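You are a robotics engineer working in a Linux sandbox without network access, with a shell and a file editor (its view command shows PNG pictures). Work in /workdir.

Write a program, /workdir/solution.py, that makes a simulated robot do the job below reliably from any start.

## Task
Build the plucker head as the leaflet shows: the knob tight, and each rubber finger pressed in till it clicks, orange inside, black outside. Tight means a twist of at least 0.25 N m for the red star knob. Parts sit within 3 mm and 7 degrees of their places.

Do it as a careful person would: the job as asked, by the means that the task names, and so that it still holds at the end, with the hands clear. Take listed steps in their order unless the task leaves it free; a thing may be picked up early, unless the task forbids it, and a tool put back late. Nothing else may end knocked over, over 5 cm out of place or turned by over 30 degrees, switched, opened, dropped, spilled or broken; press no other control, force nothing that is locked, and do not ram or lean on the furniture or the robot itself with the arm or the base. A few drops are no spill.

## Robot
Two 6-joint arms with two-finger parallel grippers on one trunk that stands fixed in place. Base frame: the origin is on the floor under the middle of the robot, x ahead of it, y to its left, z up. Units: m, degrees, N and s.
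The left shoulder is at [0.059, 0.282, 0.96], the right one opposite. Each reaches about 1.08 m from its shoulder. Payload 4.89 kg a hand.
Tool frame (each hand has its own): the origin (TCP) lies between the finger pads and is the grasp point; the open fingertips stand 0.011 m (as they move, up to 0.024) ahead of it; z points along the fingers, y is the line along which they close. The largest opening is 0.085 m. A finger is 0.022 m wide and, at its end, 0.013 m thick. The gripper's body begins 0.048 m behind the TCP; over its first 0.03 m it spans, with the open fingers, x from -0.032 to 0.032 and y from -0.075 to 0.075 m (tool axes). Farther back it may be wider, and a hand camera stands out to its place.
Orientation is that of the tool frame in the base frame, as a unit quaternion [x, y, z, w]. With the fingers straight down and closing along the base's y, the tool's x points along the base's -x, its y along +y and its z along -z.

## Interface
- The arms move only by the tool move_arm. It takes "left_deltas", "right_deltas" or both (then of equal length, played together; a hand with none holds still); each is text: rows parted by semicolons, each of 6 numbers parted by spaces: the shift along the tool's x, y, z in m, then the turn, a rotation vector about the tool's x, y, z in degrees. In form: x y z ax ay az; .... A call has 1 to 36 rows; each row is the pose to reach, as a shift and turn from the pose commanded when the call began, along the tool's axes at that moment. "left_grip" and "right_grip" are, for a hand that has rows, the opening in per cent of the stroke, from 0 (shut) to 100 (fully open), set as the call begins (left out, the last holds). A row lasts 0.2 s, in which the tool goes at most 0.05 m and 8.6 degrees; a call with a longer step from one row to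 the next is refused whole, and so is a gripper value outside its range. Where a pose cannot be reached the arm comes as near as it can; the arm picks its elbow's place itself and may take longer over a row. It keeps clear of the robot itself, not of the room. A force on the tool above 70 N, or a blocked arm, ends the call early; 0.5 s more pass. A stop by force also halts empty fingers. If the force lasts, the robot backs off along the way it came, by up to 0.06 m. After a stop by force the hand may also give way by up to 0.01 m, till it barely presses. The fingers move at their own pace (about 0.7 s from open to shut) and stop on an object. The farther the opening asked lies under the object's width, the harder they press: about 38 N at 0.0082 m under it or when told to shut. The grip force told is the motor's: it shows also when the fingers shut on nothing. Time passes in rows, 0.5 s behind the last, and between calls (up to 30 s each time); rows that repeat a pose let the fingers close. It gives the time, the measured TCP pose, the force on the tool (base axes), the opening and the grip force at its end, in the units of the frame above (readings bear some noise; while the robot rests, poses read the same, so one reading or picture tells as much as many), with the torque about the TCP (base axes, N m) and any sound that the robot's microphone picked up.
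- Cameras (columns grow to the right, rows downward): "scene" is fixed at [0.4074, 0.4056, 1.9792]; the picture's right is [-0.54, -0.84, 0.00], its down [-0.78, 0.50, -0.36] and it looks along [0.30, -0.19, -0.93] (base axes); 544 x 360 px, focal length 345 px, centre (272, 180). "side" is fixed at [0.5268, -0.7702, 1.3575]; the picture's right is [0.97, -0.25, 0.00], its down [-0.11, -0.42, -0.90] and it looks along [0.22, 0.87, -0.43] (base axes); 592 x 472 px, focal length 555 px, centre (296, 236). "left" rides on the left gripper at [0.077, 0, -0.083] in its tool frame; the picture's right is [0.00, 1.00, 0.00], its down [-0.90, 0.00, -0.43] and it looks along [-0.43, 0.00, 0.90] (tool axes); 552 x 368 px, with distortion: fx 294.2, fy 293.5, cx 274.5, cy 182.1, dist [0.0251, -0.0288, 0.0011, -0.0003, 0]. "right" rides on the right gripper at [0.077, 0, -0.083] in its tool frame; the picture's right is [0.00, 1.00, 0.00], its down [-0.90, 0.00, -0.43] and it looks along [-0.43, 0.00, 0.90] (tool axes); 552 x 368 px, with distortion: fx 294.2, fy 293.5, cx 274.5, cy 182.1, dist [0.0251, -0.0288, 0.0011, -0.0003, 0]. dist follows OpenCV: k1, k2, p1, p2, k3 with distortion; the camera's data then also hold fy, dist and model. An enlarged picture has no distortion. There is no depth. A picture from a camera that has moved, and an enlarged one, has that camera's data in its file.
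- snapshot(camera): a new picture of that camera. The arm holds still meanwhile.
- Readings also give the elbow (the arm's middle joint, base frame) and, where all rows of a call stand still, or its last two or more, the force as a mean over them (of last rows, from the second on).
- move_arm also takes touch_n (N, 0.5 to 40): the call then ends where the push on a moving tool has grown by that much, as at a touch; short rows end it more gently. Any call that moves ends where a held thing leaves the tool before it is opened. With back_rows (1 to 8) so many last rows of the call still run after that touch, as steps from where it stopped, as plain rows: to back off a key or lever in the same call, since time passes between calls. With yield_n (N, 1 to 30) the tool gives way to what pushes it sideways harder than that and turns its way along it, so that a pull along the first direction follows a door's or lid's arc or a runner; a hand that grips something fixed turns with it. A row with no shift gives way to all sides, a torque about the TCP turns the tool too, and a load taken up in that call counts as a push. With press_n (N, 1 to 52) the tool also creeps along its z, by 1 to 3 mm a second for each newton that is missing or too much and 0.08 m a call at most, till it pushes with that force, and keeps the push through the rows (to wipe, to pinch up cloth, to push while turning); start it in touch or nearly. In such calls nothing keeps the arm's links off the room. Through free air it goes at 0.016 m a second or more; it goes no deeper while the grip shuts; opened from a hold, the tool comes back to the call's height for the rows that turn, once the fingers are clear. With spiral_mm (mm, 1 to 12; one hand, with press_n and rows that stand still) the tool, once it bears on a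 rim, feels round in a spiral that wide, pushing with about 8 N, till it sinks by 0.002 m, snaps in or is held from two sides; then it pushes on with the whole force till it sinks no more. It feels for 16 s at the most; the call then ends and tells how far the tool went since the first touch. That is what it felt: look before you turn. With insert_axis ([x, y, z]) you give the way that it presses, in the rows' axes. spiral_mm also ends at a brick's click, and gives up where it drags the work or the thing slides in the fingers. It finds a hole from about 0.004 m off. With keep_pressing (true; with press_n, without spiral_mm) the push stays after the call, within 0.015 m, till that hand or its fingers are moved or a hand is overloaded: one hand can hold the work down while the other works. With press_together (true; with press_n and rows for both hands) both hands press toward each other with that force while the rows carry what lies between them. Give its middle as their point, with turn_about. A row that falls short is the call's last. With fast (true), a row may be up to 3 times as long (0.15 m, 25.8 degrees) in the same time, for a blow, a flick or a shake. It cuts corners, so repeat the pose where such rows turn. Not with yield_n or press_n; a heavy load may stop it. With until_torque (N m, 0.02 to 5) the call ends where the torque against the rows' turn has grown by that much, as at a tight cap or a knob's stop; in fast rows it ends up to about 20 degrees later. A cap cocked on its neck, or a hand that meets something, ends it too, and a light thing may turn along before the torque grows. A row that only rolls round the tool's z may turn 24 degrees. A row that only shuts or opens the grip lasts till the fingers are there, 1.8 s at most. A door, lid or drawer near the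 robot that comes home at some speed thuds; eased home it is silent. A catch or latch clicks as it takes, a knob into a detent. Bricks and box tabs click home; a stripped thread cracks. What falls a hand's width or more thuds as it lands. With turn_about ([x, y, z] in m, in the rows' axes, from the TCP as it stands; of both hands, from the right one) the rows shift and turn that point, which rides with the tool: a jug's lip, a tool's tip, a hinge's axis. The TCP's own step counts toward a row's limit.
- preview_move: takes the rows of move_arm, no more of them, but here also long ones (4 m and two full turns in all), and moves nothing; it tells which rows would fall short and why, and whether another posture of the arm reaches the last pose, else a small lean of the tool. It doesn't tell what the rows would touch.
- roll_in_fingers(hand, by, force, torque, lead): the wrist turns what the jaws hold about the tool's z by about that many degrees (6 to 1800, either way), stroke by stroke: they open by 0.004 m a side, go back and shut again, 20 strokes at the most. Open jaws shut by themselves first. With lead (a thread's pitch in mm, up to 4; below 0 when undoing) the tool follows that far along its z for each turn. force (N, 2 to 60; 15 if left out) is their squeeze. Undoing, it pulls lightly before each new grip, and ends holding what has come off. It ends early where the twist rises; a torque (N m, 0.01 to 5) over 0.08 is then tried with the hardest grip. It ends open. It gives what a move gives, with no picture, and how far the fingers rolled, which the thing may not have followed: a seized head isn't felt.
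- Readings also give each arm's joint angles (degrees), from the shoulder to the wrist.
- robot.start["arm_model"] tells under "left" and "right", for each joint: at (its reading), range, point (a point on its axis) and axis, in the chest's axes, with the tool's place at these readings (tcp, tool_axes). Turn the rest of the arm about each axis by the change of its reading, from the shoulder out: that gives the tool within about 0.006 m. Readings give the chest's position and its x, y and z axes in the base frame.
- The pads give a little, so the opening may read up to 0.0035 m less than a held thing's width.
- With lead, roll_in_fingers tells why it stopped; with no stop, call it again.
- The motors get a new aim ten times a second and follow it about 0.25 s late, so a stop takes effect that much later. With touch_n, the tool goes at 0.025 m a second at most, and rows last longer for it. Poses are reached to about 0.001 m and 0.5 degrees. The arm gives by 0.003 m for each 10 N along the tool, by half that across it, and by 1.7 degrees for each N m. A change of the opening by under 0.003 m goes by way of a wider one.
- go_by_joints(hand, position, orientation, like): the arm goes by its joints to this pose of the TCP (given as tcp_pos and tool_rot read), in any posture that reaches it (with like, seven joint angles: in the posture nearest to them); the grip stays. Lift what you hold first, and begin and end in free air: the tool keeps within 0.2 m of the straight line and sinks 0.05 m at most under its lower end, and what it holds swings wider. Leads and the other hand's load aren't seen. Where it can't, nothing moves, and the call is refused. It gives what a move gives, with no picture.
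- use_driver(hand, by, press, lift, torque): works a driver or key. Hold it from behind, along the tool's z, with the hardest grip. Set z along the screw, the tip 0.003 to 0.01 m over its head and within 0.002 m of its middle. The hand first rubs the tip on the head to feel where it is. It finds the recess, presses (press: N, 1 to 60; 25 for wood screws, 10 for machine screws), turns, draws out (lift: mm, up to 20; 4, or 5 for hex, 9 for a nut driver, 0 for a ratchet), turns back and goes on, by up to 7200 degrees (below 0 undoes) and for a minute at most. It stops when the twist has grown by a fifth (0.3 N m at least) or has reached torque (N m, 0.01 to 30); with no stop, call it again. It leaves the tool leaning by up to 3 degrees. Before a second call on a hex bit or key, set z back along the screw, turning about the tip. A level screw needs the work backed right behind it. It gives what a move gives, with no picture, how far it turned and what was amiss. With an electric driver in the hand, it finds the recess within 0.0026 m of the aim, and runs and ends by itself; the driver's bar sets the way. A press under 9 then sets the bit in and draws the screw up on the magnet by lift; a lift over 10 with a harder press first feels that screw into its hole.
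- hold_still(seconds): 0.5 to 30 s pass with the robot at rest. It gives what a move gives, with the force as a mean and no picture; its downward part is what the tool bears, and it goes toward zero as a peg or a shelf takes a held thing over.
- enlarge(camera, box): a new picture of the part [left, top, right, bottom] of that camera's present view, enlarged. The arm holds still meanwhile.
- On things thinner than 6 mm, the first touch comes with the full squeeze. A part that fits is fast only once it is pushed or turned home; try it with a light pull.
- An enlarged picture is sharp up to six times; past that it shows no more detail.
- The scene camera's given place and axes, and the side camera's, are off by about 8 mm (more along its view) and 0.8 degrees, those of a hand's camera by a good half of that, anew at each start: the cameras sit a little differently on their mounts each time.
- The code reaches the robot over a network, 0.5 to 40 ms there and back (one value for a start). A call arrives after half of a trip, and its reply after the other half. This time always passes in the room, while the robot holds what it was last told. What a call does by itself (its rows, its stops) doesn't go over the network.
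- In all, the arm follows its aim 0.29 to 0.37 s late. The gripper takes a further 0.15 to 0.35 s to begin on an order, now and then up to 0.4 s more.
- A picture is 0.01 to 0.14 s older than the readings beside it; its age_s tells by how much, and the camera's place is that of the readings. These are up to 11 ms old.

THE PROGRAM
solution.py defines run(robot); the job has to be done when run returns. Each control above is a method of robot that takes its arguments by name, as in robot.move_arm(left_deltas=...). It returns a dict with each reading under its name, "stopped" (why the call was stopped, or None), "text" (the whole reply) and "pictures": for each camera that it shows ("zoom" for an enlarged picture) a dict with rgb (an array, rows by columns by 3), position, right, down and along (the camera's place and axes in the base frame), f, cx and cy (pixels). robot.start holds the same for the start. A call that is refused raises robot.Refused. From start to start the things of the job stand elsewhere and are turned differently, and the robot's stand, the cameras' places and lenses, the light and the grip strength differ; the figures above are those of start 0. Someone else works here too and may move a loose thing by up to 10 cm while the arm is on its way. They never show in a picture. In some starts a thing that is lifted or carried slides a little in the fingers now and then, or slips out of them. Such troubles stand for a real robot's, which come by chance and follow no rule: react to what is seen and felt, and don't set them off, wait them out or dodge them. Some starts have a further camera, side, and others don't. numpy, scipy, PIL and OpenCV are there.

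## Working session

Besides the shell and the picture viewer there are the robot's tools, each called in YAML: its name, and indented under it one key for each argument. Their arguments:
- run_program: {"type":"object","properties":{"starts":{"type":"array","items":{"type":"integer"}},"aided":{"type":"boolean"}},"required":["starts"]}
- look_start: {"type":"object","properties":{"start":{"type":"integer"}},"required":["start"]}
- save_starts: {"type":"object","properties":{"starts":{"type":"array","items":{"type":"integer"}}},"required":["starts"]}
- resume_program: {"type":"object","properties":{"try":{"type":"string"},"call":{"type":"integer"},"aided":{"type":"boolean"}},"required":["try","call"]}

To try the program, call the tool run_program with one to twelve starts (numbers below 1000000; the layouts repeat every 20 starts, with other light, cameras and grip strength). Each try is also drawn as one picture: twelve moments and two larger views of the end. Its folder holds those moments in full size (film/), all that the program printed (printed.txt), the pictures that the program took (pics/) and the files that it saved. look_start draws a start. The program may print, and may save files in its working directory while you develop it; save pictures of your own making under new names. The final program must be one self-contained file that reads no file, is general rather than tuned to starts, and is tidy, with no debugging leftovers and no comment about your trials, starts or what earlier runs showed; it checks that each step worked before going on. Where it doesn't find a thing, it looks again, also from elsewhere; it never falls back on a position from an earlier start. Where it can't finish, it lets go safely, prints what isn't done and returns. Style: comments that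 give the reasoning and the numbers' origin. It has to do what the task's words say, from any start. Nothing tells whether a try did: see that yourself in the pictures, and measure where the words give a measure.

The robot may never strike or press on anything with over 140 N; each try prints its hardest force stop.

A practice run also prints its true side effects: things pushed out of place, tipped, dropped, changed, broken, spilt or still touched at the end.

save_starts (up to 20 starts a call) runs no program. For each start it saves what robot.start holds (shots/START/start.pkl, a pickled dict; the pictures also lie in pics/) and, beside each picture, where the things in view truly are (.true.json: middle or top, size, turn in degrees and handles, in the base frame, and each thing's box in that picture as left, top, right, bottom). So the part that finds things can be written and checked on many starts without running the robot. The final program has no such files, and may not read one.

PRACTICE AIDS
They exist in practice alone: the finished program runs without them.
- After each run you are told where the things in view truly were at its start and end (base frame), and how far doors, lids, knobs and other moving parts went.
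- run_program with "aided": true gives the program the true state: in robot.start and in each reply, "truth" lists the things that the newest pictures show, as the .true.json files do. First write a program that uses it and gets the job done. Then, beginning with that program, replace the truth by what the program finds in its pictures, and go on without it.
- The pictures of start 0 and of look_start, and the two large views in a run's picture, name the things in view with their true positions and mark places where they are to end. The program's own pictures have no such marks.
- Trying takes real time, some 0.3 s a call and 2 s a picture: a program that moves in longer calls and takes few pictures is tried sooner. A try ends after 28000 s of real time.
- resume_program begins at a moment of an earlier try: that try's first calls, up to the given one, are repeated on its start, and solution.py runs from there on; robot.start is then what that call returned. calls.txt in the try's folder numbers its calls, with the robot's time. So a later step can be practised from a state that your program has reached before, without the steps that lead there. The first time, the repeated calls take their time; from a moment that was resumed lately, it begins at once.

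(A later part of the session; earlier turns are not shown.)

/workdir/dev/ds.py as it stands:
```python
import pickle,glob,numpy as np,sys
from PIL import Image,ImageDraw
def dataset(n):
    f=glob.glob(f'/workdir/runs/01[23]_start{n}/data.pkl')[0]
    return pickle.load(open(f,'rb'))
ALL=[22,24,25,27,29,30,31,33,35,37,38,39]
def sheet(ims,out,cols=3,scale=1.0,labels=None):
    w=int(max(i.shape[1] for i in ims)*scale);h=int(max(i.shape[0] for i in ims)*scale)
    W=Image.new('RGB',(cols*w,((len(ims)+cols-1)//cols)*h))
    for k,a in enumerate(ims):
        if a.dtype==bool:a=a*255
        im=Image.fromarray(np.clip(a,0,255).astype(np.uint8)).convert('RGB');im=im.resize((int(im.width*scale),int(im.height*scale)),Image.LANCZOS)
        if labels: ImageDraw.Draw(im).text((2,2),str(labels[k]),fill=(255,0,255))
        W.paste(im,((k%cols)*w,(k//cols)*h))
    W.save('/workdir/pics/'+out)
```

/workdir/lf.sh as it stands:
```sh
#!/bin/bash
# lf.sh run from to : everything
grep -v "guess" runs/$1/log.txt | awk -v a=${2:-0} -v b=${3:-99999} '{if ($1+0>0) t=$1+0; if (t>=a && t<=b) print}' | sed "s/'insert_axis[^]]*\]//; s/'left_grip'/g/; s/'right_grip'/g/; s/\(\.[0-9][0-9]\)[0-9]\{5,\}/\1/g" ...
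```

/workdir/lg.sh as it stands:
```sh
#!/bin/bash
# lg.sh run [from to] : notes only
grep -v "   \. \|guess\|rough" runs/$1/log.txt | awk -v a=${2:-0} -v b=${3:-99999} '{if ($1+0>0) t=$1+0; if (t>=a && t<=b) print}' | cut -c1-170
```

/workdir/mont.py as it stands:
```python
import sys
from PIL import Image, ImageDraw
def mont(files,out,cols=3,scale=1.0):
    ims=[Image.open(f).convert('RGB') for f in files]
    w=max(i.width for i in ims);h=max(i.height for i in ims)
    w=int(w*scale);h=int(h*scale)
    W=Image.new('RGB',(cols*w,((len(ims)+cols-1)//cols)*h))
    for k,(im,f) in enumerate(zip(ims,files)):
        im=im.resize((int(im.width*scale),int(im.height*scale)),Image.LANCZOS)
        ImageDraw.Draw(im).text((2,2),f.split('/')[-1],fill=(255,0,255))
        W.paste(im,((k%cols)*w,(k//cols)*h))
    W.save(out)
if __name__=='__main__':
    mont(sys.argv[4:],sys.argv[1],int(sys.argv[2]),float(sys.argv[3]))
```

```bash
cd /workdir && ./lg.sh 017_start57 | cut -c1-220 | tail -120; ls runs/017_start57 | head; cat dev/t7.py; cat dev/h.py
```

```text
 179.1 fed knob [904.8 213.1 936.5] tilt 0.1 yaw -45.3 [-0.25  0.17  1.33]
 185.4 [0.94 0.94 0.94 0.94]
 185.4 inspect knob [905.2 212.8 934.3] tilt 0.2 yaw -47.3 0.94
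 373.9 [0.96 0.96 0.96 0.96]
 373.9 inspect knob [904.7 213.1 927.2] tilt 0.5 yaw -27.6 0.96
 378.5 [0.92]
 378.5 inspect plate [904.5 212.5 888.6] tilt 0.0 yaw 19.6 0.92
 392.5 calibrate right 0.87 plate [903.9 212.3 888.6] tilt 0.0 yaw 19.7 [-1.7   0.43  2.21] [-0.2   0.11 -0.06]
 419.6 tray [894.9  470.63   0.  ] [272.66 292.54] 1.30
 419.6 fingers 
      orange [ 739.  -285.7  839.9] tilt 0.3 yaw 0.0 0.93 True 
      black [785.3  40.5 839. ] tilt 0.8 yaw -0.0 0.90 True 
      black [741.8 -85.  839.4] tilt 0.2 yaw 0.0 0.86 True 
      orange [ 724.5 -146.9  840.1] tilt 0.2 yaw 0.0 0.85 True 
      black [800.3 -30.2 846.1] tilt 0.4 yaw 0.0 0.85 True 
      black [ 910.9 -294.7  840.2] tilt 0.6 yaw -0.0 0.85 True 
      black [738.7 -18.  839.1] tilt 0.4 yaw 0.0 0.84 True 
      orange [ 725.  -199.4  839.6] tilt 0.3 yaw -0.0 0.83 True 
      black [ 808.3 -288.4  839.3] tilt 0.2 yaw -0.0 0.83 True 
      black [920.4  60.3 840.2] tilt 0.3 yaw 0.0 0.81 True 
      black [874.8  39.4 839.2] tilt 0.1 yaw 0.0 0.80 True 
      orange [ 914.2 -308.9  892.1] tilt 118.3 yaw -25.7 0.49 True 
      black [1014.8  789.5  839.5] tilt 46.7 yaw -130.5 0.48 False
 452.5 [0.38 0.38 0.37 0.26 0.24 0.26]
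 452.5 inspect orange [ 919.  -306.3  900.9] tilt 124.2 yaw -29.2 0.38
 452.5 pairs [(0, 0, 3.5), (1, 2, 0.6), (2, 3, 1.5)]
 452.5 CHOICE orange [ 739.  -285.7  839.9] tilt 0.3 yaw 0.0 -> orange [947.7 227.9 890.6] tilt 0.0 yaw 0.0 left 37.50 None
 464.3 last look left orange [ 739.5 -284.2  840.5] tilt 0.6 yaw 0.0 0.82 [0.34 1.63 0.52] cost 1.80
 471.3 delivery left orange [947.7 227.9 890.6] tilt 0.0 yaw 0.0 cost 0.00 spin 24
 476.6 in hand orange [0.9] [-0.07  0.09  0.8 ] [ 0.35 -0.72 -1.06]
 481.5 in hand orange [0.63 0.63] [-0.03  0.26 -0.04] [-0.04 -0.54  0.11]
 485.9 fed orange [947.1 229.6 890.3] tilt 1.0 yaw 38.1 [-0.53  1.73 -0.27]
 488.9 pairs [(0, 1, 0.6), (1, 2, 1.5)]
 488.9 CHOICE orange [ 725.  -199.4  839.6] tilt 0.3 yaw -0.0 -> orange [919.9 169.4 890.6] tilt 0.0 yaw 0.0 left 22.50 None
 494.3 last look left orange [ 725.3 -198.3  840.4] tilt 0.2 yaw 0.0 0.91 [0.1  1.03 0.81] cost 0.80
 501.0 delivery left orange [919.9 169.4 890.6] tilt 0.0 yaw 0.0 cost 0.00 spin 22
 505.7 in hand orange [0.83] [-0.67  0.87  0.31] [ 0.06 -1.11 -0.11]
 509.4 in hand orange [0.85] [ 0.15 -0.25  0.19] [ 0.04 -0.31 -0.07]
 514.3 fed orange [919.5 169.8 890.6] tilt 0.5 yaw 45.6 [-0.38  0.42 -0.01]
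 517.0 pairs [(0, 1, 0.6)]
 517.0 CHOICE orange [ 724.5 -146.9  840.1] tilt 0.2 yaw 0.0 -> orange [861.4 197.2 890.6] tilt 0.0 yaw 0.0 left 15.00 None
 522.5 last look left orange [ 724.7 -145.6  840.8] tilt 0.2 yaw 0.0 0.91 [0.04 1.29 0.69] cost 0.30
 529.4 delivery left orange [861.4 197.2 890.6] tilt 0.0 yaw 0.0 cost 0.00 spin 23
 533.9 in hand orange [0.67 0.64] [-0.59  1.48  0.58] [-0.39 -0.8   0.4 ]
 537.6 in hand orange [0.87] [ 0.18 -0.38 -0.24] [ 0.31 -0.18 -0.31]
 542.5 fed orange [860.2 196.9 891. ] tilt 0.3 yaw 22.4 [-1.19 -0.21  0.47]
 544.9 MISHAP no orange finger is to be seen
 576.5 tray [894.67 470.77   0.  ] [272.67 293.18] 0.97
 576.5 fingers 
      black [ 808.2 -288.2  839.1] tilt 0.0 yaw -0.0 0.90 True 
      black [ 910.7 -294.6  840.1] tilt 0.5 yaw -0.0 0.89 True 
      black [785.4  40.6 838.9] tilt 0.7 yaw -0.0 0.88 True 
      black [741.7 -85.1 838.6] tilt 0.4 yaw 0.0 0.87 True 
      black [800.6 -30.3 845.8] tilt 0.6 yaw 0.0 0.86 True 
      black [738.9 -18.  838.6] tilt 0.4 yaw 0.0 0.83 True 
      black [920.3  60.4 840.4] tilt 0.1 yaw 0.0 0.81 True 
      black [874.8  39.4 838.9] tilt 0.5 yaw 0.0 0.78 True 
      orange [ 928.  -273.7  855.6] tilt 93.9 yaw -51.0 0.63 True 
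      black [959.1 741.1 921.6] tilt 141.7 yaw 44.0 0.51 False 
      black [992.1 216.3 943.6] tilt 126.8 yaw 16.4 0.46 False
 598.5 [0.72 0.73 0.72 0.4  0.39 0.38]
 598.5 inspect orange [ 928.2 -272.8  855.7] tilt 94.0 yaw -51.1 0.72
 598.5 pairs [(0, 0, 81.9)]
 598.5 CHOICE orange [ 928.2 -272.8  855.7] tilt 94.0 yaw -51.1 -> orange [889.2 255.7 890.6] tilt 0.0 yaw 0.0 left 7.50 None
 604.8 last look right orange [ 928.3 -272.2  855.9] tilt 94.4 yaw -51.2 0.92 [ 0.    0.61 -0.02] cost 81.10
 608.2 MISHAP the jaws met something beside the orange part
 644.2 tray [894.46 470.57   0.  ] [271.42 293.25] 1.51
 644.2 fingers 
      orange [ 928.8 -274.5  855.1] tilt 94.4 yaw -51.0 0.89 True 
      black [742.  -85.2 838.7] tilt 0.3 yaw 0.0 0.86 True 
      black [785.8  40.4 838.4] tilt 0.5 yaw -0.0 0.85 True 
      black [739.4 -18.  838.2] tilt 0.2 yaw -0.0 0.84 True 
      black [874.8  39.2 839.2] tilt 0.4 yaw -0.0 0.81 True 
      black [921.4  60.  839.3] tilt 0.3 yaw -0.0 0.80 True 
      black [ 807.6 -288.1  839.1] tilt 0.6 yaw 0.0 0.78 True 
      black [ 854.5 -327.1  852.6] tilt 85.0 yaw 117.9 0.77 True 
      black [800.8 -30.4 845.1] tilt 0.3 yaw 0.0 0.74 True 
      black [981.8 737.6 917.7] tilt 146.1 yaw 33.5 0.55 False
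 672.7 [0.95 0.95 0.95 0.51 0.5  0.5 ]
 672.7 inspect orange [ 928.4 -273.   855.4] tilt 94.0 yaw -51.1 0.95
 672.7 pairs [(0, 0, 11.8)]
 672.7 CHOICE orange [ 928.4 -273.   855.4] tilt 94.0 yaw -51.1 -> orange [889.2 255.7 890.6] tilt 0.0 yaw 0.0 left 7.50 None
 678.7 last look right orange [ 928.4 -272.4  855.6] tilt 94.2 yaw -51.2 0.92 [-0.07  0.48  0.07] cost 11.00
 685.3 MISHAP the jaws did not close on the orange part alone
 719.7 tray [895.19 470.11   0.  ] [272.53 294.03] 1.74
 719.7 fingers 
      black [785.3  40.6 839.1] tilt 0.5 yaw -0.0 0.92 True 
      orange [ 928.5 -274.8  854.7] tilt 93.8 yaw -50.1 0.87 True 
      black [800.2 -30.4 845.9] tilt 0.3 yaw 0.0 0.86 True 
      black [738.7 -17.9 839.1] tilt 0.5 yaw 0.0 0.84 True 
      black [742.2 -85.2 837.9] tilt 0.2 yaw 0.0 0.83 True 
      black [ 807.7 -288.3  839.4] tilt 0.2 yaw -0.0 0.81 True 
      black [921.1  60.3 839.5] tilt 0.5 yaw 0.0 0.80 True 
      black [874.8  39.2 839. ] tilt 0.5 yaw -0.0 0.80 True 
      black [ 854.3 -326.9  852.9] tilt 84.8 yaw 117.9 0.75 True
 745.9 [0.94 0.94 0.94 0.49 0.49 0.49]
 745.9 inspect orange [ 928.3 -273.4  855.2] tilt 94.0 yaw -50.7 0.94
 745.9 pairs [(0, 0, 19.8)]
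 745.9 CHOICE orange [ 928.3 -273.4  855.2] tilt 94.0 yaw -50.7 -> orange [889.2 255.7 890.6] tilt 0.0 yaw 0.0 left 7.50 None
 751.9 last look right orange [ 928.2 -272.5  855.5] tilt 94.2 yaw -50.8 0.92 [-0.22  0.77  0.05] cost 19.00
 757.4 MISHAP the jaws did not close on the orange part alone
 791.8 tray [894.93 470.04   0.  ] [272.98 294.11] 1.74
 791.8 fingers 
      orange [ 928.1 -274.7  855.7] tilt 94.6 yaw -50.2 0.88 True 
      black [785.3  40.4 838.6] tilt 0.8 yaw -0.0 0.85 True 
      black [921.   60.1 839.8] tilt 0.2 yaw 0.0 0.85 True 
      black [741.5 -85.2 839.2] tilt 0.4 yaw 0.0 0.84 True 
      black [800.6 -30.5 845.8] tilt 0.4 yaw 0.0 0.81 True 
      black [739.5 -18.2 839.1] tilt 0.0 yaw 0.0 0.78 True 
      black [ 854.9 -326.9  852.4] tilt 84.6 yaw 117.9 0.75 True 
      black [ 807.9 -288.2  839.3] tilt 0.5 yaw -0.0 0.74 True 
      black [875.2  39.5 839.2] tilt 0.4 yaw 0.0 0.69 True 
      black [1018.8  794.3  836.6] tilt 47.7 yaw -138.3 0.48 False 
      black [1088.6  246.5  862.8] tilt 51.3 yaw -150.1 0.47 False
 813.1 [0.95 0.95 0.95 0.5  0.5  0.5 ]
 813.1 inspect orange [ 928.  -273.8  855.3] tilt 94.0 yaw -50.5 0.95
 813.1 pairs [(0, 0, 27.8)]
 813.1 CHOICE orange [ 928.  -273.8  855.3] tilt 94.0 yaw -50.5 -> orange [889.2 255.7 890.6] tilt 0.0 yaw 0.0 left 7.50 None
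 818.7 last look right orange [ 928.1 -272.8  855.6] tilt 94.2 yaw -50.6 0.92 [0.06 0.85 0.18] cost 27.00
 825.7 MISHAP the jaws did not close on the orange part alone
calls.txt
film
film.png
log.txt
pics
printed.txt
solution.py
v000_0051.jpg
v001_0051.jpg
v002_0051.jpg
import json,glob,numpy as np
def layout(n):
    T={}
    for f in glob.glob(f'/workdir/shots/{n}/pics/*.true.json'):
        for t in json.load(open(f))['things']:
            T[(t['name'],tuple(t['centre']))]=t
    return list(T.values())
if __name__=='__main__':
  for n in range(20):
    L=layout(n);hub=[t for t in L if 'hub' in t['name']][0];h=np.array(hub['centre'])
    g=lambda k:[t for t in L if k in t['name']]
    F=g('black')+g('orange')
    s=f"{n:2d} hub {h[:2]} {hub['yaw']:.0f} "
    for k in ('ring','plate','washer','knob'):
        t=g(k)
        if t:
            c=np.array(t[0]['centre']);s+=f"{k[0]}({c[0]:.2f},{c[1]:.2f},z{t[0]['foot_top_z'][0]*1e3-840:.0f},t{t[0]['tilt']} dh{np.linalg.norm((c-h)[:2])*1e3:.0f} df{min(np.linalg.norm((c-f['centre'])[:2]) for f in F)*1e3:.0f}) "
    C=np.array([f['centre'] for f in F])
    print(s,len(F),'y',C[:,1].min(),C[:,1].max(),'x',C[:,0].min(),C[:,0].max(),set(t['name'] for t in L)-{'plucker hub','blue seal ring','white finger plate','brass washer'} if n==0 else '')
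import sys;sys.path.insert(0,'/workdir/dev')
from ds import *
import glob
src=''.join(open(f).read() for f in sorted(glob.glob('/workdir/src/[a-z]_*.py')))
open('/tmp/all.py','w').write(src);exec(compile(src,'/tmp/all.py','exec'))
np.set_printoptions(precision=2,suppress=True,linewidth=200)
def undist(pic):
    if 'dist' not in pic: return pic
    K=np.array([[pic['f'],0,pic['cx']-.5],[0,pic['fy'],pic['cy']-.5],[0,0,1]]);K2=K.copy();K2[1,1]=pic['f']
    m1,m2=cv2.initUndistortRectifyMap(K,np.array(pic['dist'],float),None,K2,pic['rgb'].shape[1::-1],cv2.CV_32FC1)
    q=dict(pic);q['rgb']=cv2.remap(pic['rgb'],m1,m2,cv2.INTER_CUBIC,borderMode=cv2.BORDER_REPLICATE);return q
def views(n):
    o,T=dataset(n);err=dict(left=np.zeros(6),right=np.zeros(6));V={}
    for tag,side,pic,p,R in o:
        v=View(undist(pic),p,R,0.085,err[side]);v.side=side;V.setdefault(tag,[]).append(v)
    return V,T,err
NAME=dict(hub='hub',ring='ring',plate='plate',washer='washer',knob='knob',orange='orange',black='black')
def tr(T,k): return [t for t in T if NAME[k] in t['name']]
def overlay(v,parts,span=None,scale=1):
    im=(255*(v.rgb/255)**0.75*(0.6+0.4*v.clear[...,None])).astype(np.uint8).copy()
    im=cv2.resize(im,None,fx=scale,fy=scale)
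    for p in parts:
        P,N,d=v.edges(p,span or 0.0016)
        for u,x in zip(v.project(P),d):
            c=(0,255,0) if abs(x)<0.0008 else (255,0,255)
            cv2.circle(im,tuple(np.rint(((u+.5)*scale-.5)*16).astype(int)),16,c,-1,cv2.LINE_AA,4)
    return im
def yaw(p): return np.degrees(np.arctan2(p.R[1,0],p.R[0,0]))
NOTES=[]
def note(*a): NOTES.append(' '.join(str(x) for x in a))
def runviews(run):
    """views of a run, by index; each with .side .t .held (base frame) .tcp"""
    import os
    d='/workdir/runs/'+run;L=pickle.load(open(d+'/views.pkl','rb'));F=sorted(glob.glob(d+'/pics/*_zoom.png'),key=lambda f:int(os.path.basename(f).split('_')[0]))
    assert len(F)==len(L),(len(F),len(L))
    last={}
    for side,pic,p,R,o,err,held,t in L: last[side]=err
    class Lazy(dict):
        def __missing__(s,k):
            side,pic,p,R,o,err,held,t=L[k];pic=dict(pic);pic['rgb']=np.array(Image.open(F[k]).convert('RGB'))
            v=View(pic,p,R,o,last[side].copy());v.side,v.t,v.tcp,v.opening=side,t,p,o
            v.held=held and Part(held[0],p+R@held[1],R@held[2]);s[k]=v;return v
    V=Lazy();V.L=L;return V
```

look_start:
  start: 17

```text
time_s: 0.0
left_tcp_pos: [0.5416, 0.2945, 1.1466]
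left_tool_rot: [0.0, 1.0, 0.0, 0.0]
left_wrist_force: [0.3, -0.8, 0.7]
left_torque: [0.03, 0.0, 0.02]
left_opening: 0.0851
left_grip_force: 0.1
left_joint angles: [-1.0, -1.7, 0.0, 91.2, 89.4, 90.0, -1.0]
left_elbow: [0.0453, 0.412, 1.3852]
right_tcp_pos: [0.5218, -0.2051, 1.1821]
right_tool_rot: [0.0, 1.0, 0.0, 0.0]
right_wrist_force: [-0.8, -0.6, 0.3]
right_torque: [0.04, 0.0, 0.01]
right_opening: 0.0851
right_grip_force: 0.1
right_joint angles: [9.7, 0.2, 0.0, 84.1, 84.3, 90.0, 9.7]
right_elbow: [0.0594, -0.4117, 1.3849]
chest position: [0.0002, -0.0001, 0.9598]
chest axes: [[1.0, 0.0, 0.0], [0.0, 1.0, 0.0], [0.0, 0.0, 1.0]]
pictures: runs/018_start17/pics/000_scene.png, runs/018_start17/pics/000_right.png, runs/018_start17/pics/000_left.png, runs/018_start17/pics/000_side.png
```

View /workdir/runs/018_start17/pics/000_scene.png

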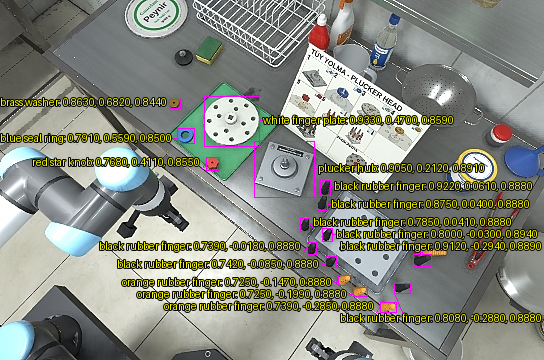

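```bash
cd /workdir && ls runs/017_start57/v*_0604.jpg runs/017_start57/v*_0598.jpg runs/017_start57/v*_0678.jpg; python3 mont.py pics/a.png 3 1 runs/017_start57/v*_0598.jpg runs/017_start57/v*_0604.jpg runs/017_start57/v*_0678.jpg runs/017_start57/v*_0751.jpg
```

```text
runs/017_start57/v079_0598.jpg
runs/017_start57/v080_0598.jpg
runs/017_start57/v081_0598.jpg
runs/017_start57/v082_0604.jpg
runs/017_start57/v098_0678.jpg
```

View /workdir/pics/a.png

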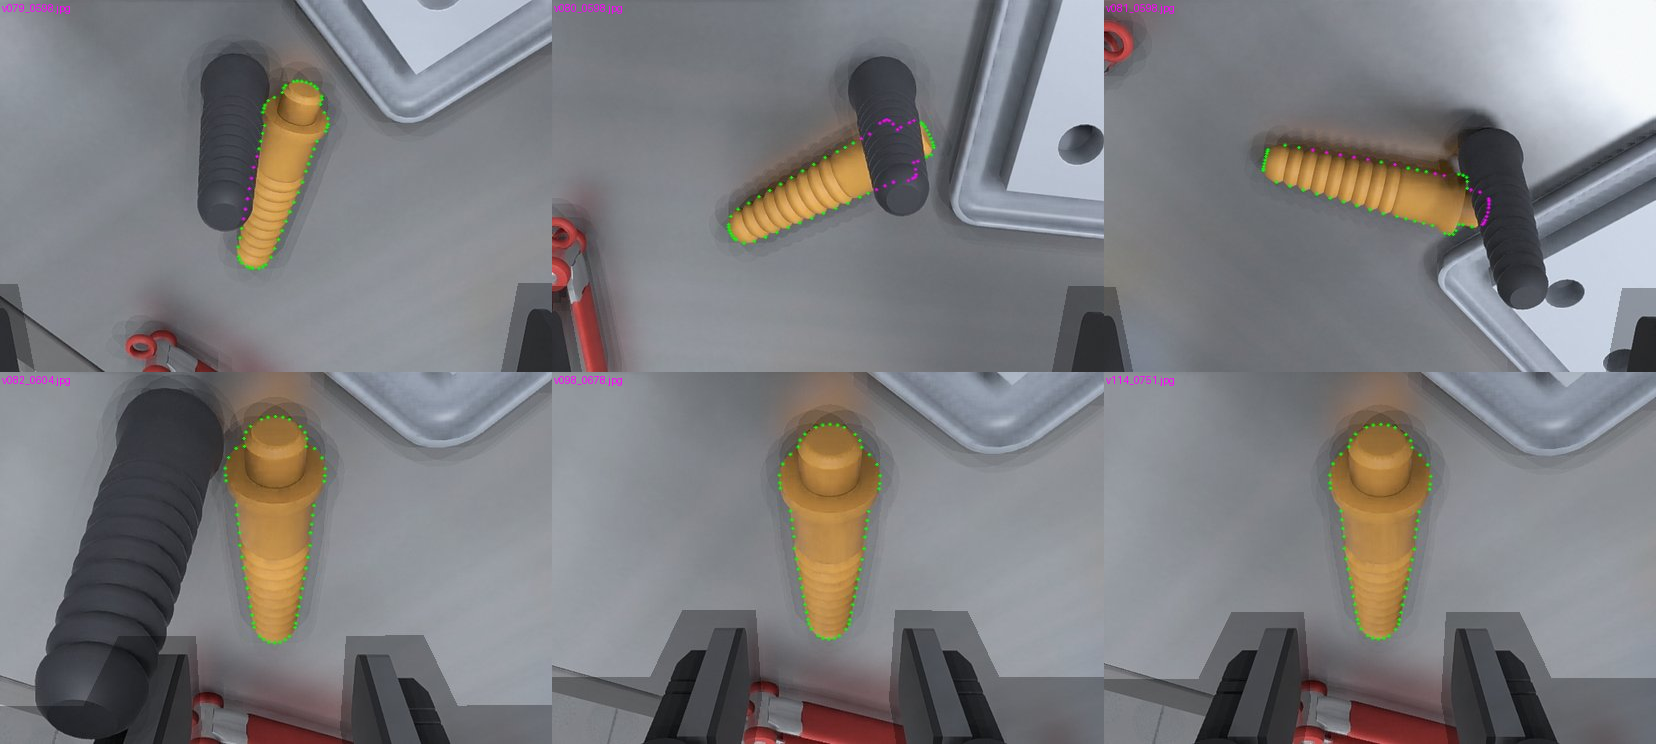

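```bash
cd /workdir && ls dev; cat dev/t8.py 2>/dev/null | head -60; ./lf.sh 017_start47 560 640 230
```

```text
base0.py
cal.pkl
cal1.npy
cal1.py
cal2.py
ds.py
ex1.py
ex2.py
ex3.py
ex4.py
ex5.py
ex6.py
ex7.py
ex8.py
ex9.py
h.py
hand.py
meas.py
showl.py
st1.py
stats.py
t1.py
t10.py
t2.py
t3.py
t4.py
t5.py
t6.py
t7.py
t8.py
t9.py
vis0.py
import h
from h import *
import re
rng=np.random.default_rng(0)
for run in ['015_start41','015_start43','015_start46','015_start48']:
    V=runviews(run);log=open('/workdir/runs/'+run+'/log.txt').read()
    items=re.findall(r'([\d.]+) (inspect|last look \w+) (ring|washer|knob) \[(.*?)\] tilt ([\d.]+) yaw (\S+)',log)
    for t,what,kind,p,tilt,yw in items:
        t=float(t)
        if t>200: break
        if kind!="knob": continue
        idx=[k for k,l in enumerate(V.L) if l[-1]<=t+.05][-2 if what=='inspect' else -1:]
        if what!='inspect': continue
        vs=[V[k] for k in idx];p=np.array(p.split(),float)/1e3
        if kind=='washer' and float(tilt)>10: p=p+[-.002,.001,.003]
        s=f'{run[-2:]} {t:5.0f} {kind:6s}'
        for sil in ((),('ring','washer','knob')):
            h.SIL=sil;res=[]
            for k in range(8):
                g=Part(kind,p+rng.normal(0,1.5*MM,3),turn(rng.normal(0,.05,3))@about_z(float(yw)))
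                sh=fit(g,vs,6*MM,(6,6,6,8,8,15));res.append(np.r_[g.p*1e3,g.tilt,sh])
            res=np.array(res);s+=f' | {np.round(np.median(res,0),2)} sd {np.round(res.std(0)[:4],1)}'
        print(s)
 560.8    . r n=1 {g: 49.41} p=[ 700.8  -70.9 1041.8] F=[-0.   0.2 -0.2] T=[0.03, 0.01, -0.03] o=42.1  
 562.1    . r n=3  p=[ 646.5 -128.3 1058.2] F=[ 0.3  0.7 -0.3] T=[-0.02, -0.01, -0.02] o=42.1  
 565.6    . r n=14  p=[ 451.7 -548.9 1150.6] F=[-0.8 -0.8  0. ] T=[0.02, 0.0, 0.01] o=42.1  
 565.6 delivery left orange [802.  144.7 890.5] tilt 0.0 yaw 0.0 cost 0.00 spin 23
 567.7    . l n=7  p=[ 800.4  144.8 1057.5] F=[-0.6 -0.1  0.2] T=[0.01, 0.01, 0.01] o=18.7  
 567.7 in hand orange [0.81] [ 0.27  0.08 -0.63] [-0.81 -0.14  0.01]
 568.9    . l n=2  p=[ 802.6  145.2 1049.4] F=[-0.2 -0.7  0.2] T=[0.01, -0.02, -0.01] o=18.7  
 569.9    . l n=2  p=[ 802.8  146.3 1050.4] F=[ 0.6 -0.1  0.9] T=[0.01, -0.01, 0.01] o=18.7  
 571.2    . l n=3  p=[ 802.4  146.1 1003.1] F=[-0.1  0.8  0.2] T=[-0.01, 0.0, 0.01] o=18.7  
 571.2 in hand orange [0.84] [ 0.29  0.35 -0.52] [-0.07 -0.25  0.  ]
 572.3    . l n=2  p=[803.1 145.3 997.5] F=[ 0.2  0.8 -0.4] T=[0.01, 0.01, -0.02] o=18.7  
 575.9    . l n=3 {'press_n': 20, 'spiral_mm': 3, } p=[802.4 144.9 981.9] F=[-1.9  0.2  7.1] T=[-0.04, 0.02, -0.01] o=18.7 stopped in row 3 (left hand): it sank and bears again, or is held from two sides; the commanded pose is now
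 575.9 fed orange [801.  144.5 890.2] tilt 0.4 yaw 52.4 [-0.96 -0.16 -0.3 ]
 577.6    . l n=1 {g: 36.11} p=[802.4 145.  981.9] F=[-0.2 -0.1  0.2] T=[-0.01, -0.03, -0.01] o=30.8  
 578.7    . l n=2  p=[ 802.7  145.6 1024.3] F=[-0.1 -1.2  0. ] T=[0.0, 0.0, -0.03] o=30.8  
 578.7 pairs [(0, 1, 0.0), (1, 0, 0.5), (2, 2, 0.6)]
 578.7 CHOICE orange [ 667.1 -436.2  839.5] tilt 0.1 yaw 0.0 -> orange [780.2  55.7 890.2] tilt 0.0 yaw 0.0 right 15.00 None
 583.7    . l n=15  p=[ 449.2  549.4 1149.6] F=[-0.4 -0.4 -0.3] T=[0.02, 0.02, -0.02] o=30.8  
 586.0    . r n=8 {g: 40.0} p=[ 663.1 -435.2 1027.5] F=[-0.5 -1.7 -0.1] T=[-0.02, -0.03, 0.02] o=34.5  
 587.2    . r n=3  p=[ 665.4 -435.9  973.5] F=[ 0.3  0.6 -0.3] T=[0.01, 0.02, 0.02] o=34.5  
 587.2 last look right orange [ 666.2 -436.6  840. ] tilt 0.3 yaw 0.0 0.91 [-1.11 -0.41  0.47] cost 0.30
 588.3    . r n=2  p=[ 663.8 -435.5  973.2] F=[-0.8 -0.9 -0.5] T=[-0.01, 0.05, 0.03] o=34.5  
 590.9    . r n=7 {'touch_n': 6} p=[ 663.4 -436.1  931.3] F=[ 0.3  0.8 -0.5] T=[-0.01, 0.0, -0.01] o=34.5  
 592.1    . r n=1 {g: 0.0} p=[ 663.4 -436.1  931.2] F=[-0.1  0.2 -0.1] T=[0.03, -0.01, 0.02] o=18.3  
 593.6    . r n=4  p=[ 663.3 -435.9  948.7] F=[ 0.1 -0.1  0.2] T=[-0.02, -0.01, 0.0] o=18.3  
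 593.6 delivery right orange [780.2  55.7 890.2] tilt 0.0 yaw 0.0 cost 0.00 spin 27
 595.3    . r n=5  p=[ 662.4 -435.6 1091.9] F=[-0.3  0.   0.5] T=[0.03, -0.03, 0.02] o=18.3  
 598.6    . r n=13  p=[ 779.5   53.8 1094.5] F=[-0.1 -0.6 -1. ] T=[-0.01, -0.02, 0.0] o=17.6  
 598.6 in hand orange [0.74 0.89] [ 0.54 -0.19  4.44] [ 0.21 -1.1  -0.87]
 599.8    . r n=2  p=[ 779.8   54.7 1091.6] F=[-0.5 -0.4 -0.5] T=[0.02, -0.03, 0.0] o=17.6  
 601.0    . r n=3  p=[ 778.5   55.1 1005.4] F=[-0.5  0.5 -0.5] T=[0.01, 0.01, 0.04] o=17.6  
 602.1    . r n=2  p=[ 778.6   55.  1005.6] F=[-0.8 -1.   0. ] T=[0.0, 0.0, 0.01] o=17.6  
 602.1 in hand orange [0.81] [ 0.55 -0.09 -1.15] [ 0.11  1.13 -0.11]
 603.2    . r n=2  p=[ 778.7   53.7 1001.6] F=[-0.8  0.1 -0.8] T=[-0.01, 0.02, 0.03] o=17.6  
 604.3    . r n=2  p=[ 778.1   54.4 1000.4] F=[-0.4 -0.5 -0.7] T=[-0.03, -0.03, 0.0] o=17.6  
 607.4    . r n=3 {'press_n': 20, 'spiral_mm': 3, } p=[777.4  54.4 986.1] F=[-1.  -0.5  5.7] T=[-0.02, 0.0, 0.04] o=17.6 stopped in row 3 (right hand): it sank and bears again, or is held from two sides; the commanded pose is now 
 607.4 fed orange [779.3  55.5 891.4] tilt 0.2 yaw 38.1 [-0.89 -0.19  1.25]
 608.6    . r n=1 {g: 34.82} p=[777.4  54.4 986.1] F=[-0.2  0.1  0.1] T=[-0.02, -0.02, -0.02] o=29.3  
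 609.7    . r n=2  p=[ 778.5   55.  1025.6] F=[-0.1  0.6  0.6] T=[-0.02, 0.01, 0.0] o=29.3  
 609.7 pairs [(0, 1, 0.0), (1, 0, 0.5)]
 609.7 CHOICE orange [679.3 -59.5 840.1] tilt 0.3 yaw -0.0 -> orange [835.6  89.3 890.5] tilt 0.0 yaw 0.0 left 7.50 None
 614.8    . r n=18  p=[ 447.9 -548.8 1150.8] F=[-0.5 -0.5 -0.1] T=[-0.01, 0.03, 0.02] o=29.3  
 618.9    . l n=17 {g: 40.0} p=[ 676.3  -59.2 1025.2] F=[-0.3 -0.1  0.1] T=[-0.01, 0.01, -0.02] o=33.6  
 620.2    . l n=3  p=[679.  -59.1 972.9] F=[ 0.1  0.2 -0.3] T=[0.01, -0.01, -0.01] o=33.6  
 620.2 last look left orange [678.  -60.3 840.6] tilt 0.4 yaw -0.0 0.90 [-1.43 -0.73  0.54] cost 0.10
 621.3    . l n=2  p=[675.6 -60.5 973. ] F=[ 0.4  0.2 -0.1] T=[0.03, 0.01, -0.01] o=33.6  
 622.4    . l n=2  p=[676.6 -59.6 972.9] F=[ 0.2 -0.4  0.6] T=[0.02, 0.0, 0.01] o=33.6  
 624.9    . l n=7 {'touch_n': 6} p=[675.6 -59.3 932. ] F=[0.4 0.2 0.6] T=[0.0, 0.01, -0.02] o=33.6  
 626.3    . l n=1 {g: 0.0} p=[675.6 -59.3 932.1] F=[-0.1 -0.1  0. ] T=[-0.01, 0.04, -0.01] o=18.3  
 627.8    . l n=4  p=[675.3 -59.6 950.1] F=[ 0.1  0.1 -0.3] T=[-0.02, -0.02, -0.01] o=18.3  
 627.8 delivery left orange [835.6  89.3 890.5] tilt 0.0 yaw 0.0 cost 0.30 spin 22
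 629.5    . l n=5  p=[ 676.1  -59.4 1093.8] F=[-0.3 -0.3 -0.2] T=[-0.04, -0.01, -0.03] o=17.6  
 631.6    . l n=7  p=[ 834.9   89.2 1091.1] F=[ 0.  -0.8 -0.5] T=[0.03, -0.03, 0.02] o=17.6  
 631.6 in hand orange [0.7  0.85] [ 0.51 -0.42  3.26] [-0.03 -1.08  0.08]
 632.8    . l n=2  p=[ 835.7   89.3 1090.9] F=[-0.3  0.5 -0.1] T=[0.0, -0.01, -0.02] o=17.6  
 634.0    . l n=3  p=[ 835.9   90.4 1006.1] F=[ 0.2 -0.6 -0.9] T=[-0.01, 0.0, 0.0] o=17.6  
 635.1    . l n=2  p=[ 834.9   90.  1004.9] F=[-0.9  0.1  0.1] T=[0.0, 0.0, -0.02] o=17.6  
 635.1 in hand orange [0.85] [-0.25  0.18  0.37] [-0.13 -0.06  0.06]
 636.2    . l n=2  p=[ 835.2   90.  1001.8] F=[0.1 0.2 0.6] T=[0.01, 0.0, 0.0] o=17.6  
 638.8    . l n=3 {'press_n': 20, 'spiral_mm': 3, } p=[833.4  89.5 986.6] F=[-1.5  0.2  4.1] T=[0.02, -0.03, 0.0] o=17.6 stopped in row 3 (left hand): it sank and bears again, or is held from two sides; the commanded pose is now t
 638.8 fed orange [833.4  89.1 891.4] tilt 0.2 yaw 14.5 [-2.15 -0.13  0.97]
```

```bash
cd /workdir && python3 - <<'E'
import re,glob,numpy as np
C=[];Lw=[]
for f in sorted(glob.glob('runs/01[67]_*/log.txt')):
    L=[l for l in open(f) if not re.match(r'\s*[\d.]+    \. ',l)]
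    prev=None
    for l in L:
        if 'in hand' in l and ('orange' in l or 'black' in l):
            m=re.findall(r'\[([^\]]*)\]',l);sh=[float(x) for x in m[0].split()];d=[float(x) for x in m[1].split()];r=[float(x) for x in m[2].split()]
            if prev and 'delivery' in prev: C.append((max(sh),f[5:16],l.strip()))
        prev=l
C.sort()
print(len(C))
for c in C[:22]: print(c[1],c[2])
E
```

```text
99
016_start41 537.7 in hand orange [0.52 0.59] [ 1.01  0.69 -1.7 ] [-1.91 -0.7  -0.57]
017_start50 542.4 in hand orange [0.59 0.57] [-0.27  1.11  0.06] [-1.07 -0.55  0.01]
016_start46 518.9 in hand orange [0.58 0.61] [-0.58 -2.42  1.59] [ 1.46  0.59 -2.86]
017_start45 813.3 in hand black [0.62 0.67] [ 0.21 -0.91  6.37] [ 0.19  2.64 -0.61]
017_start57 533.9 in hand orange [0.67 0.64] [-0.59  1.48  0.58] [-0.39 -0.8   0.4 ]
017_start45 580.9 in hand orange [0.69 0.69] [ 1.21 -1.36  2.4 ] [ 0.38 -1.22 -0.35]
016_start43 839.3 in hand black [0.68 0.7 ] [ 0.58  2.42 -1.06] [-2.16 -0.53 -0.31]
016_start41 709.6 in hand black [0.72 0.68] [0.04 0.98 0.14] [-1.59 -0.24 -0.06]
017_start42 558.8 in hand orange [0.72 0.72] [-0.58  0.46  0.53] [-0.1  -0.6   0.16]
017_start50 995.5 in hand black [0.72 0.72] [-0.3   0.96  0.2 ] [-0.99 -0.33 -0.03]
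016_start46 813.5 in hand black [0.76] [-0.03 -0.32 -0.34] [ 0.52 -0.61 -0.  ]
017_start50 685.6 in hand black [0.76] [ 0.53  1.64 -0.2 ] [-1.58  0.29  0.05]
016_start46 782.5 in hand black [0.77] [-0.45 -0.44 -0.12] [ 0.61 -0.62 -0.29]
017_start47 655.2 in hand orange [0.73 0.77] [ 0.46  0.89 -1.78] [-0.98 -1.33 -0.33]
016_start43 467.7 in hand orange [0.78] [-0.46 -1.58  0.98] [ 1.1  -0.78 -1.16]
017_start47 847.0 in hand black [0.79] [-0.4  -0.35  0.32] [ 0.54 -0.47 -0.28]
016_start41 496.4 in hand orange [0.8] [ 0.47 -0.92  0.25] [-0.04 -0.67  0.02]
016_start41 626.0 in hand black [0.8] [ 0.02 -0.24 -0.14] [-0.34 -0.58  0.17]
016_start41 656.5 in hand black [0.8] [-0.71  0.85 -0.79] [-1.62 -0.4  -0.  ]
016_start46 551.4 in hand orange [0.8] [-0.22 -1.97 -0.09] [ 1.99 -0.62  0.07]
017_start47 736.6 in hand black [0.8] [-0.57  0.66  0.33] [-0.41 -0.58  0.68]
017_start47 817.9 in hand black [0.8] [-0.33 -1.47 -0.24] [ 0.82 -0.12  0.02]
```

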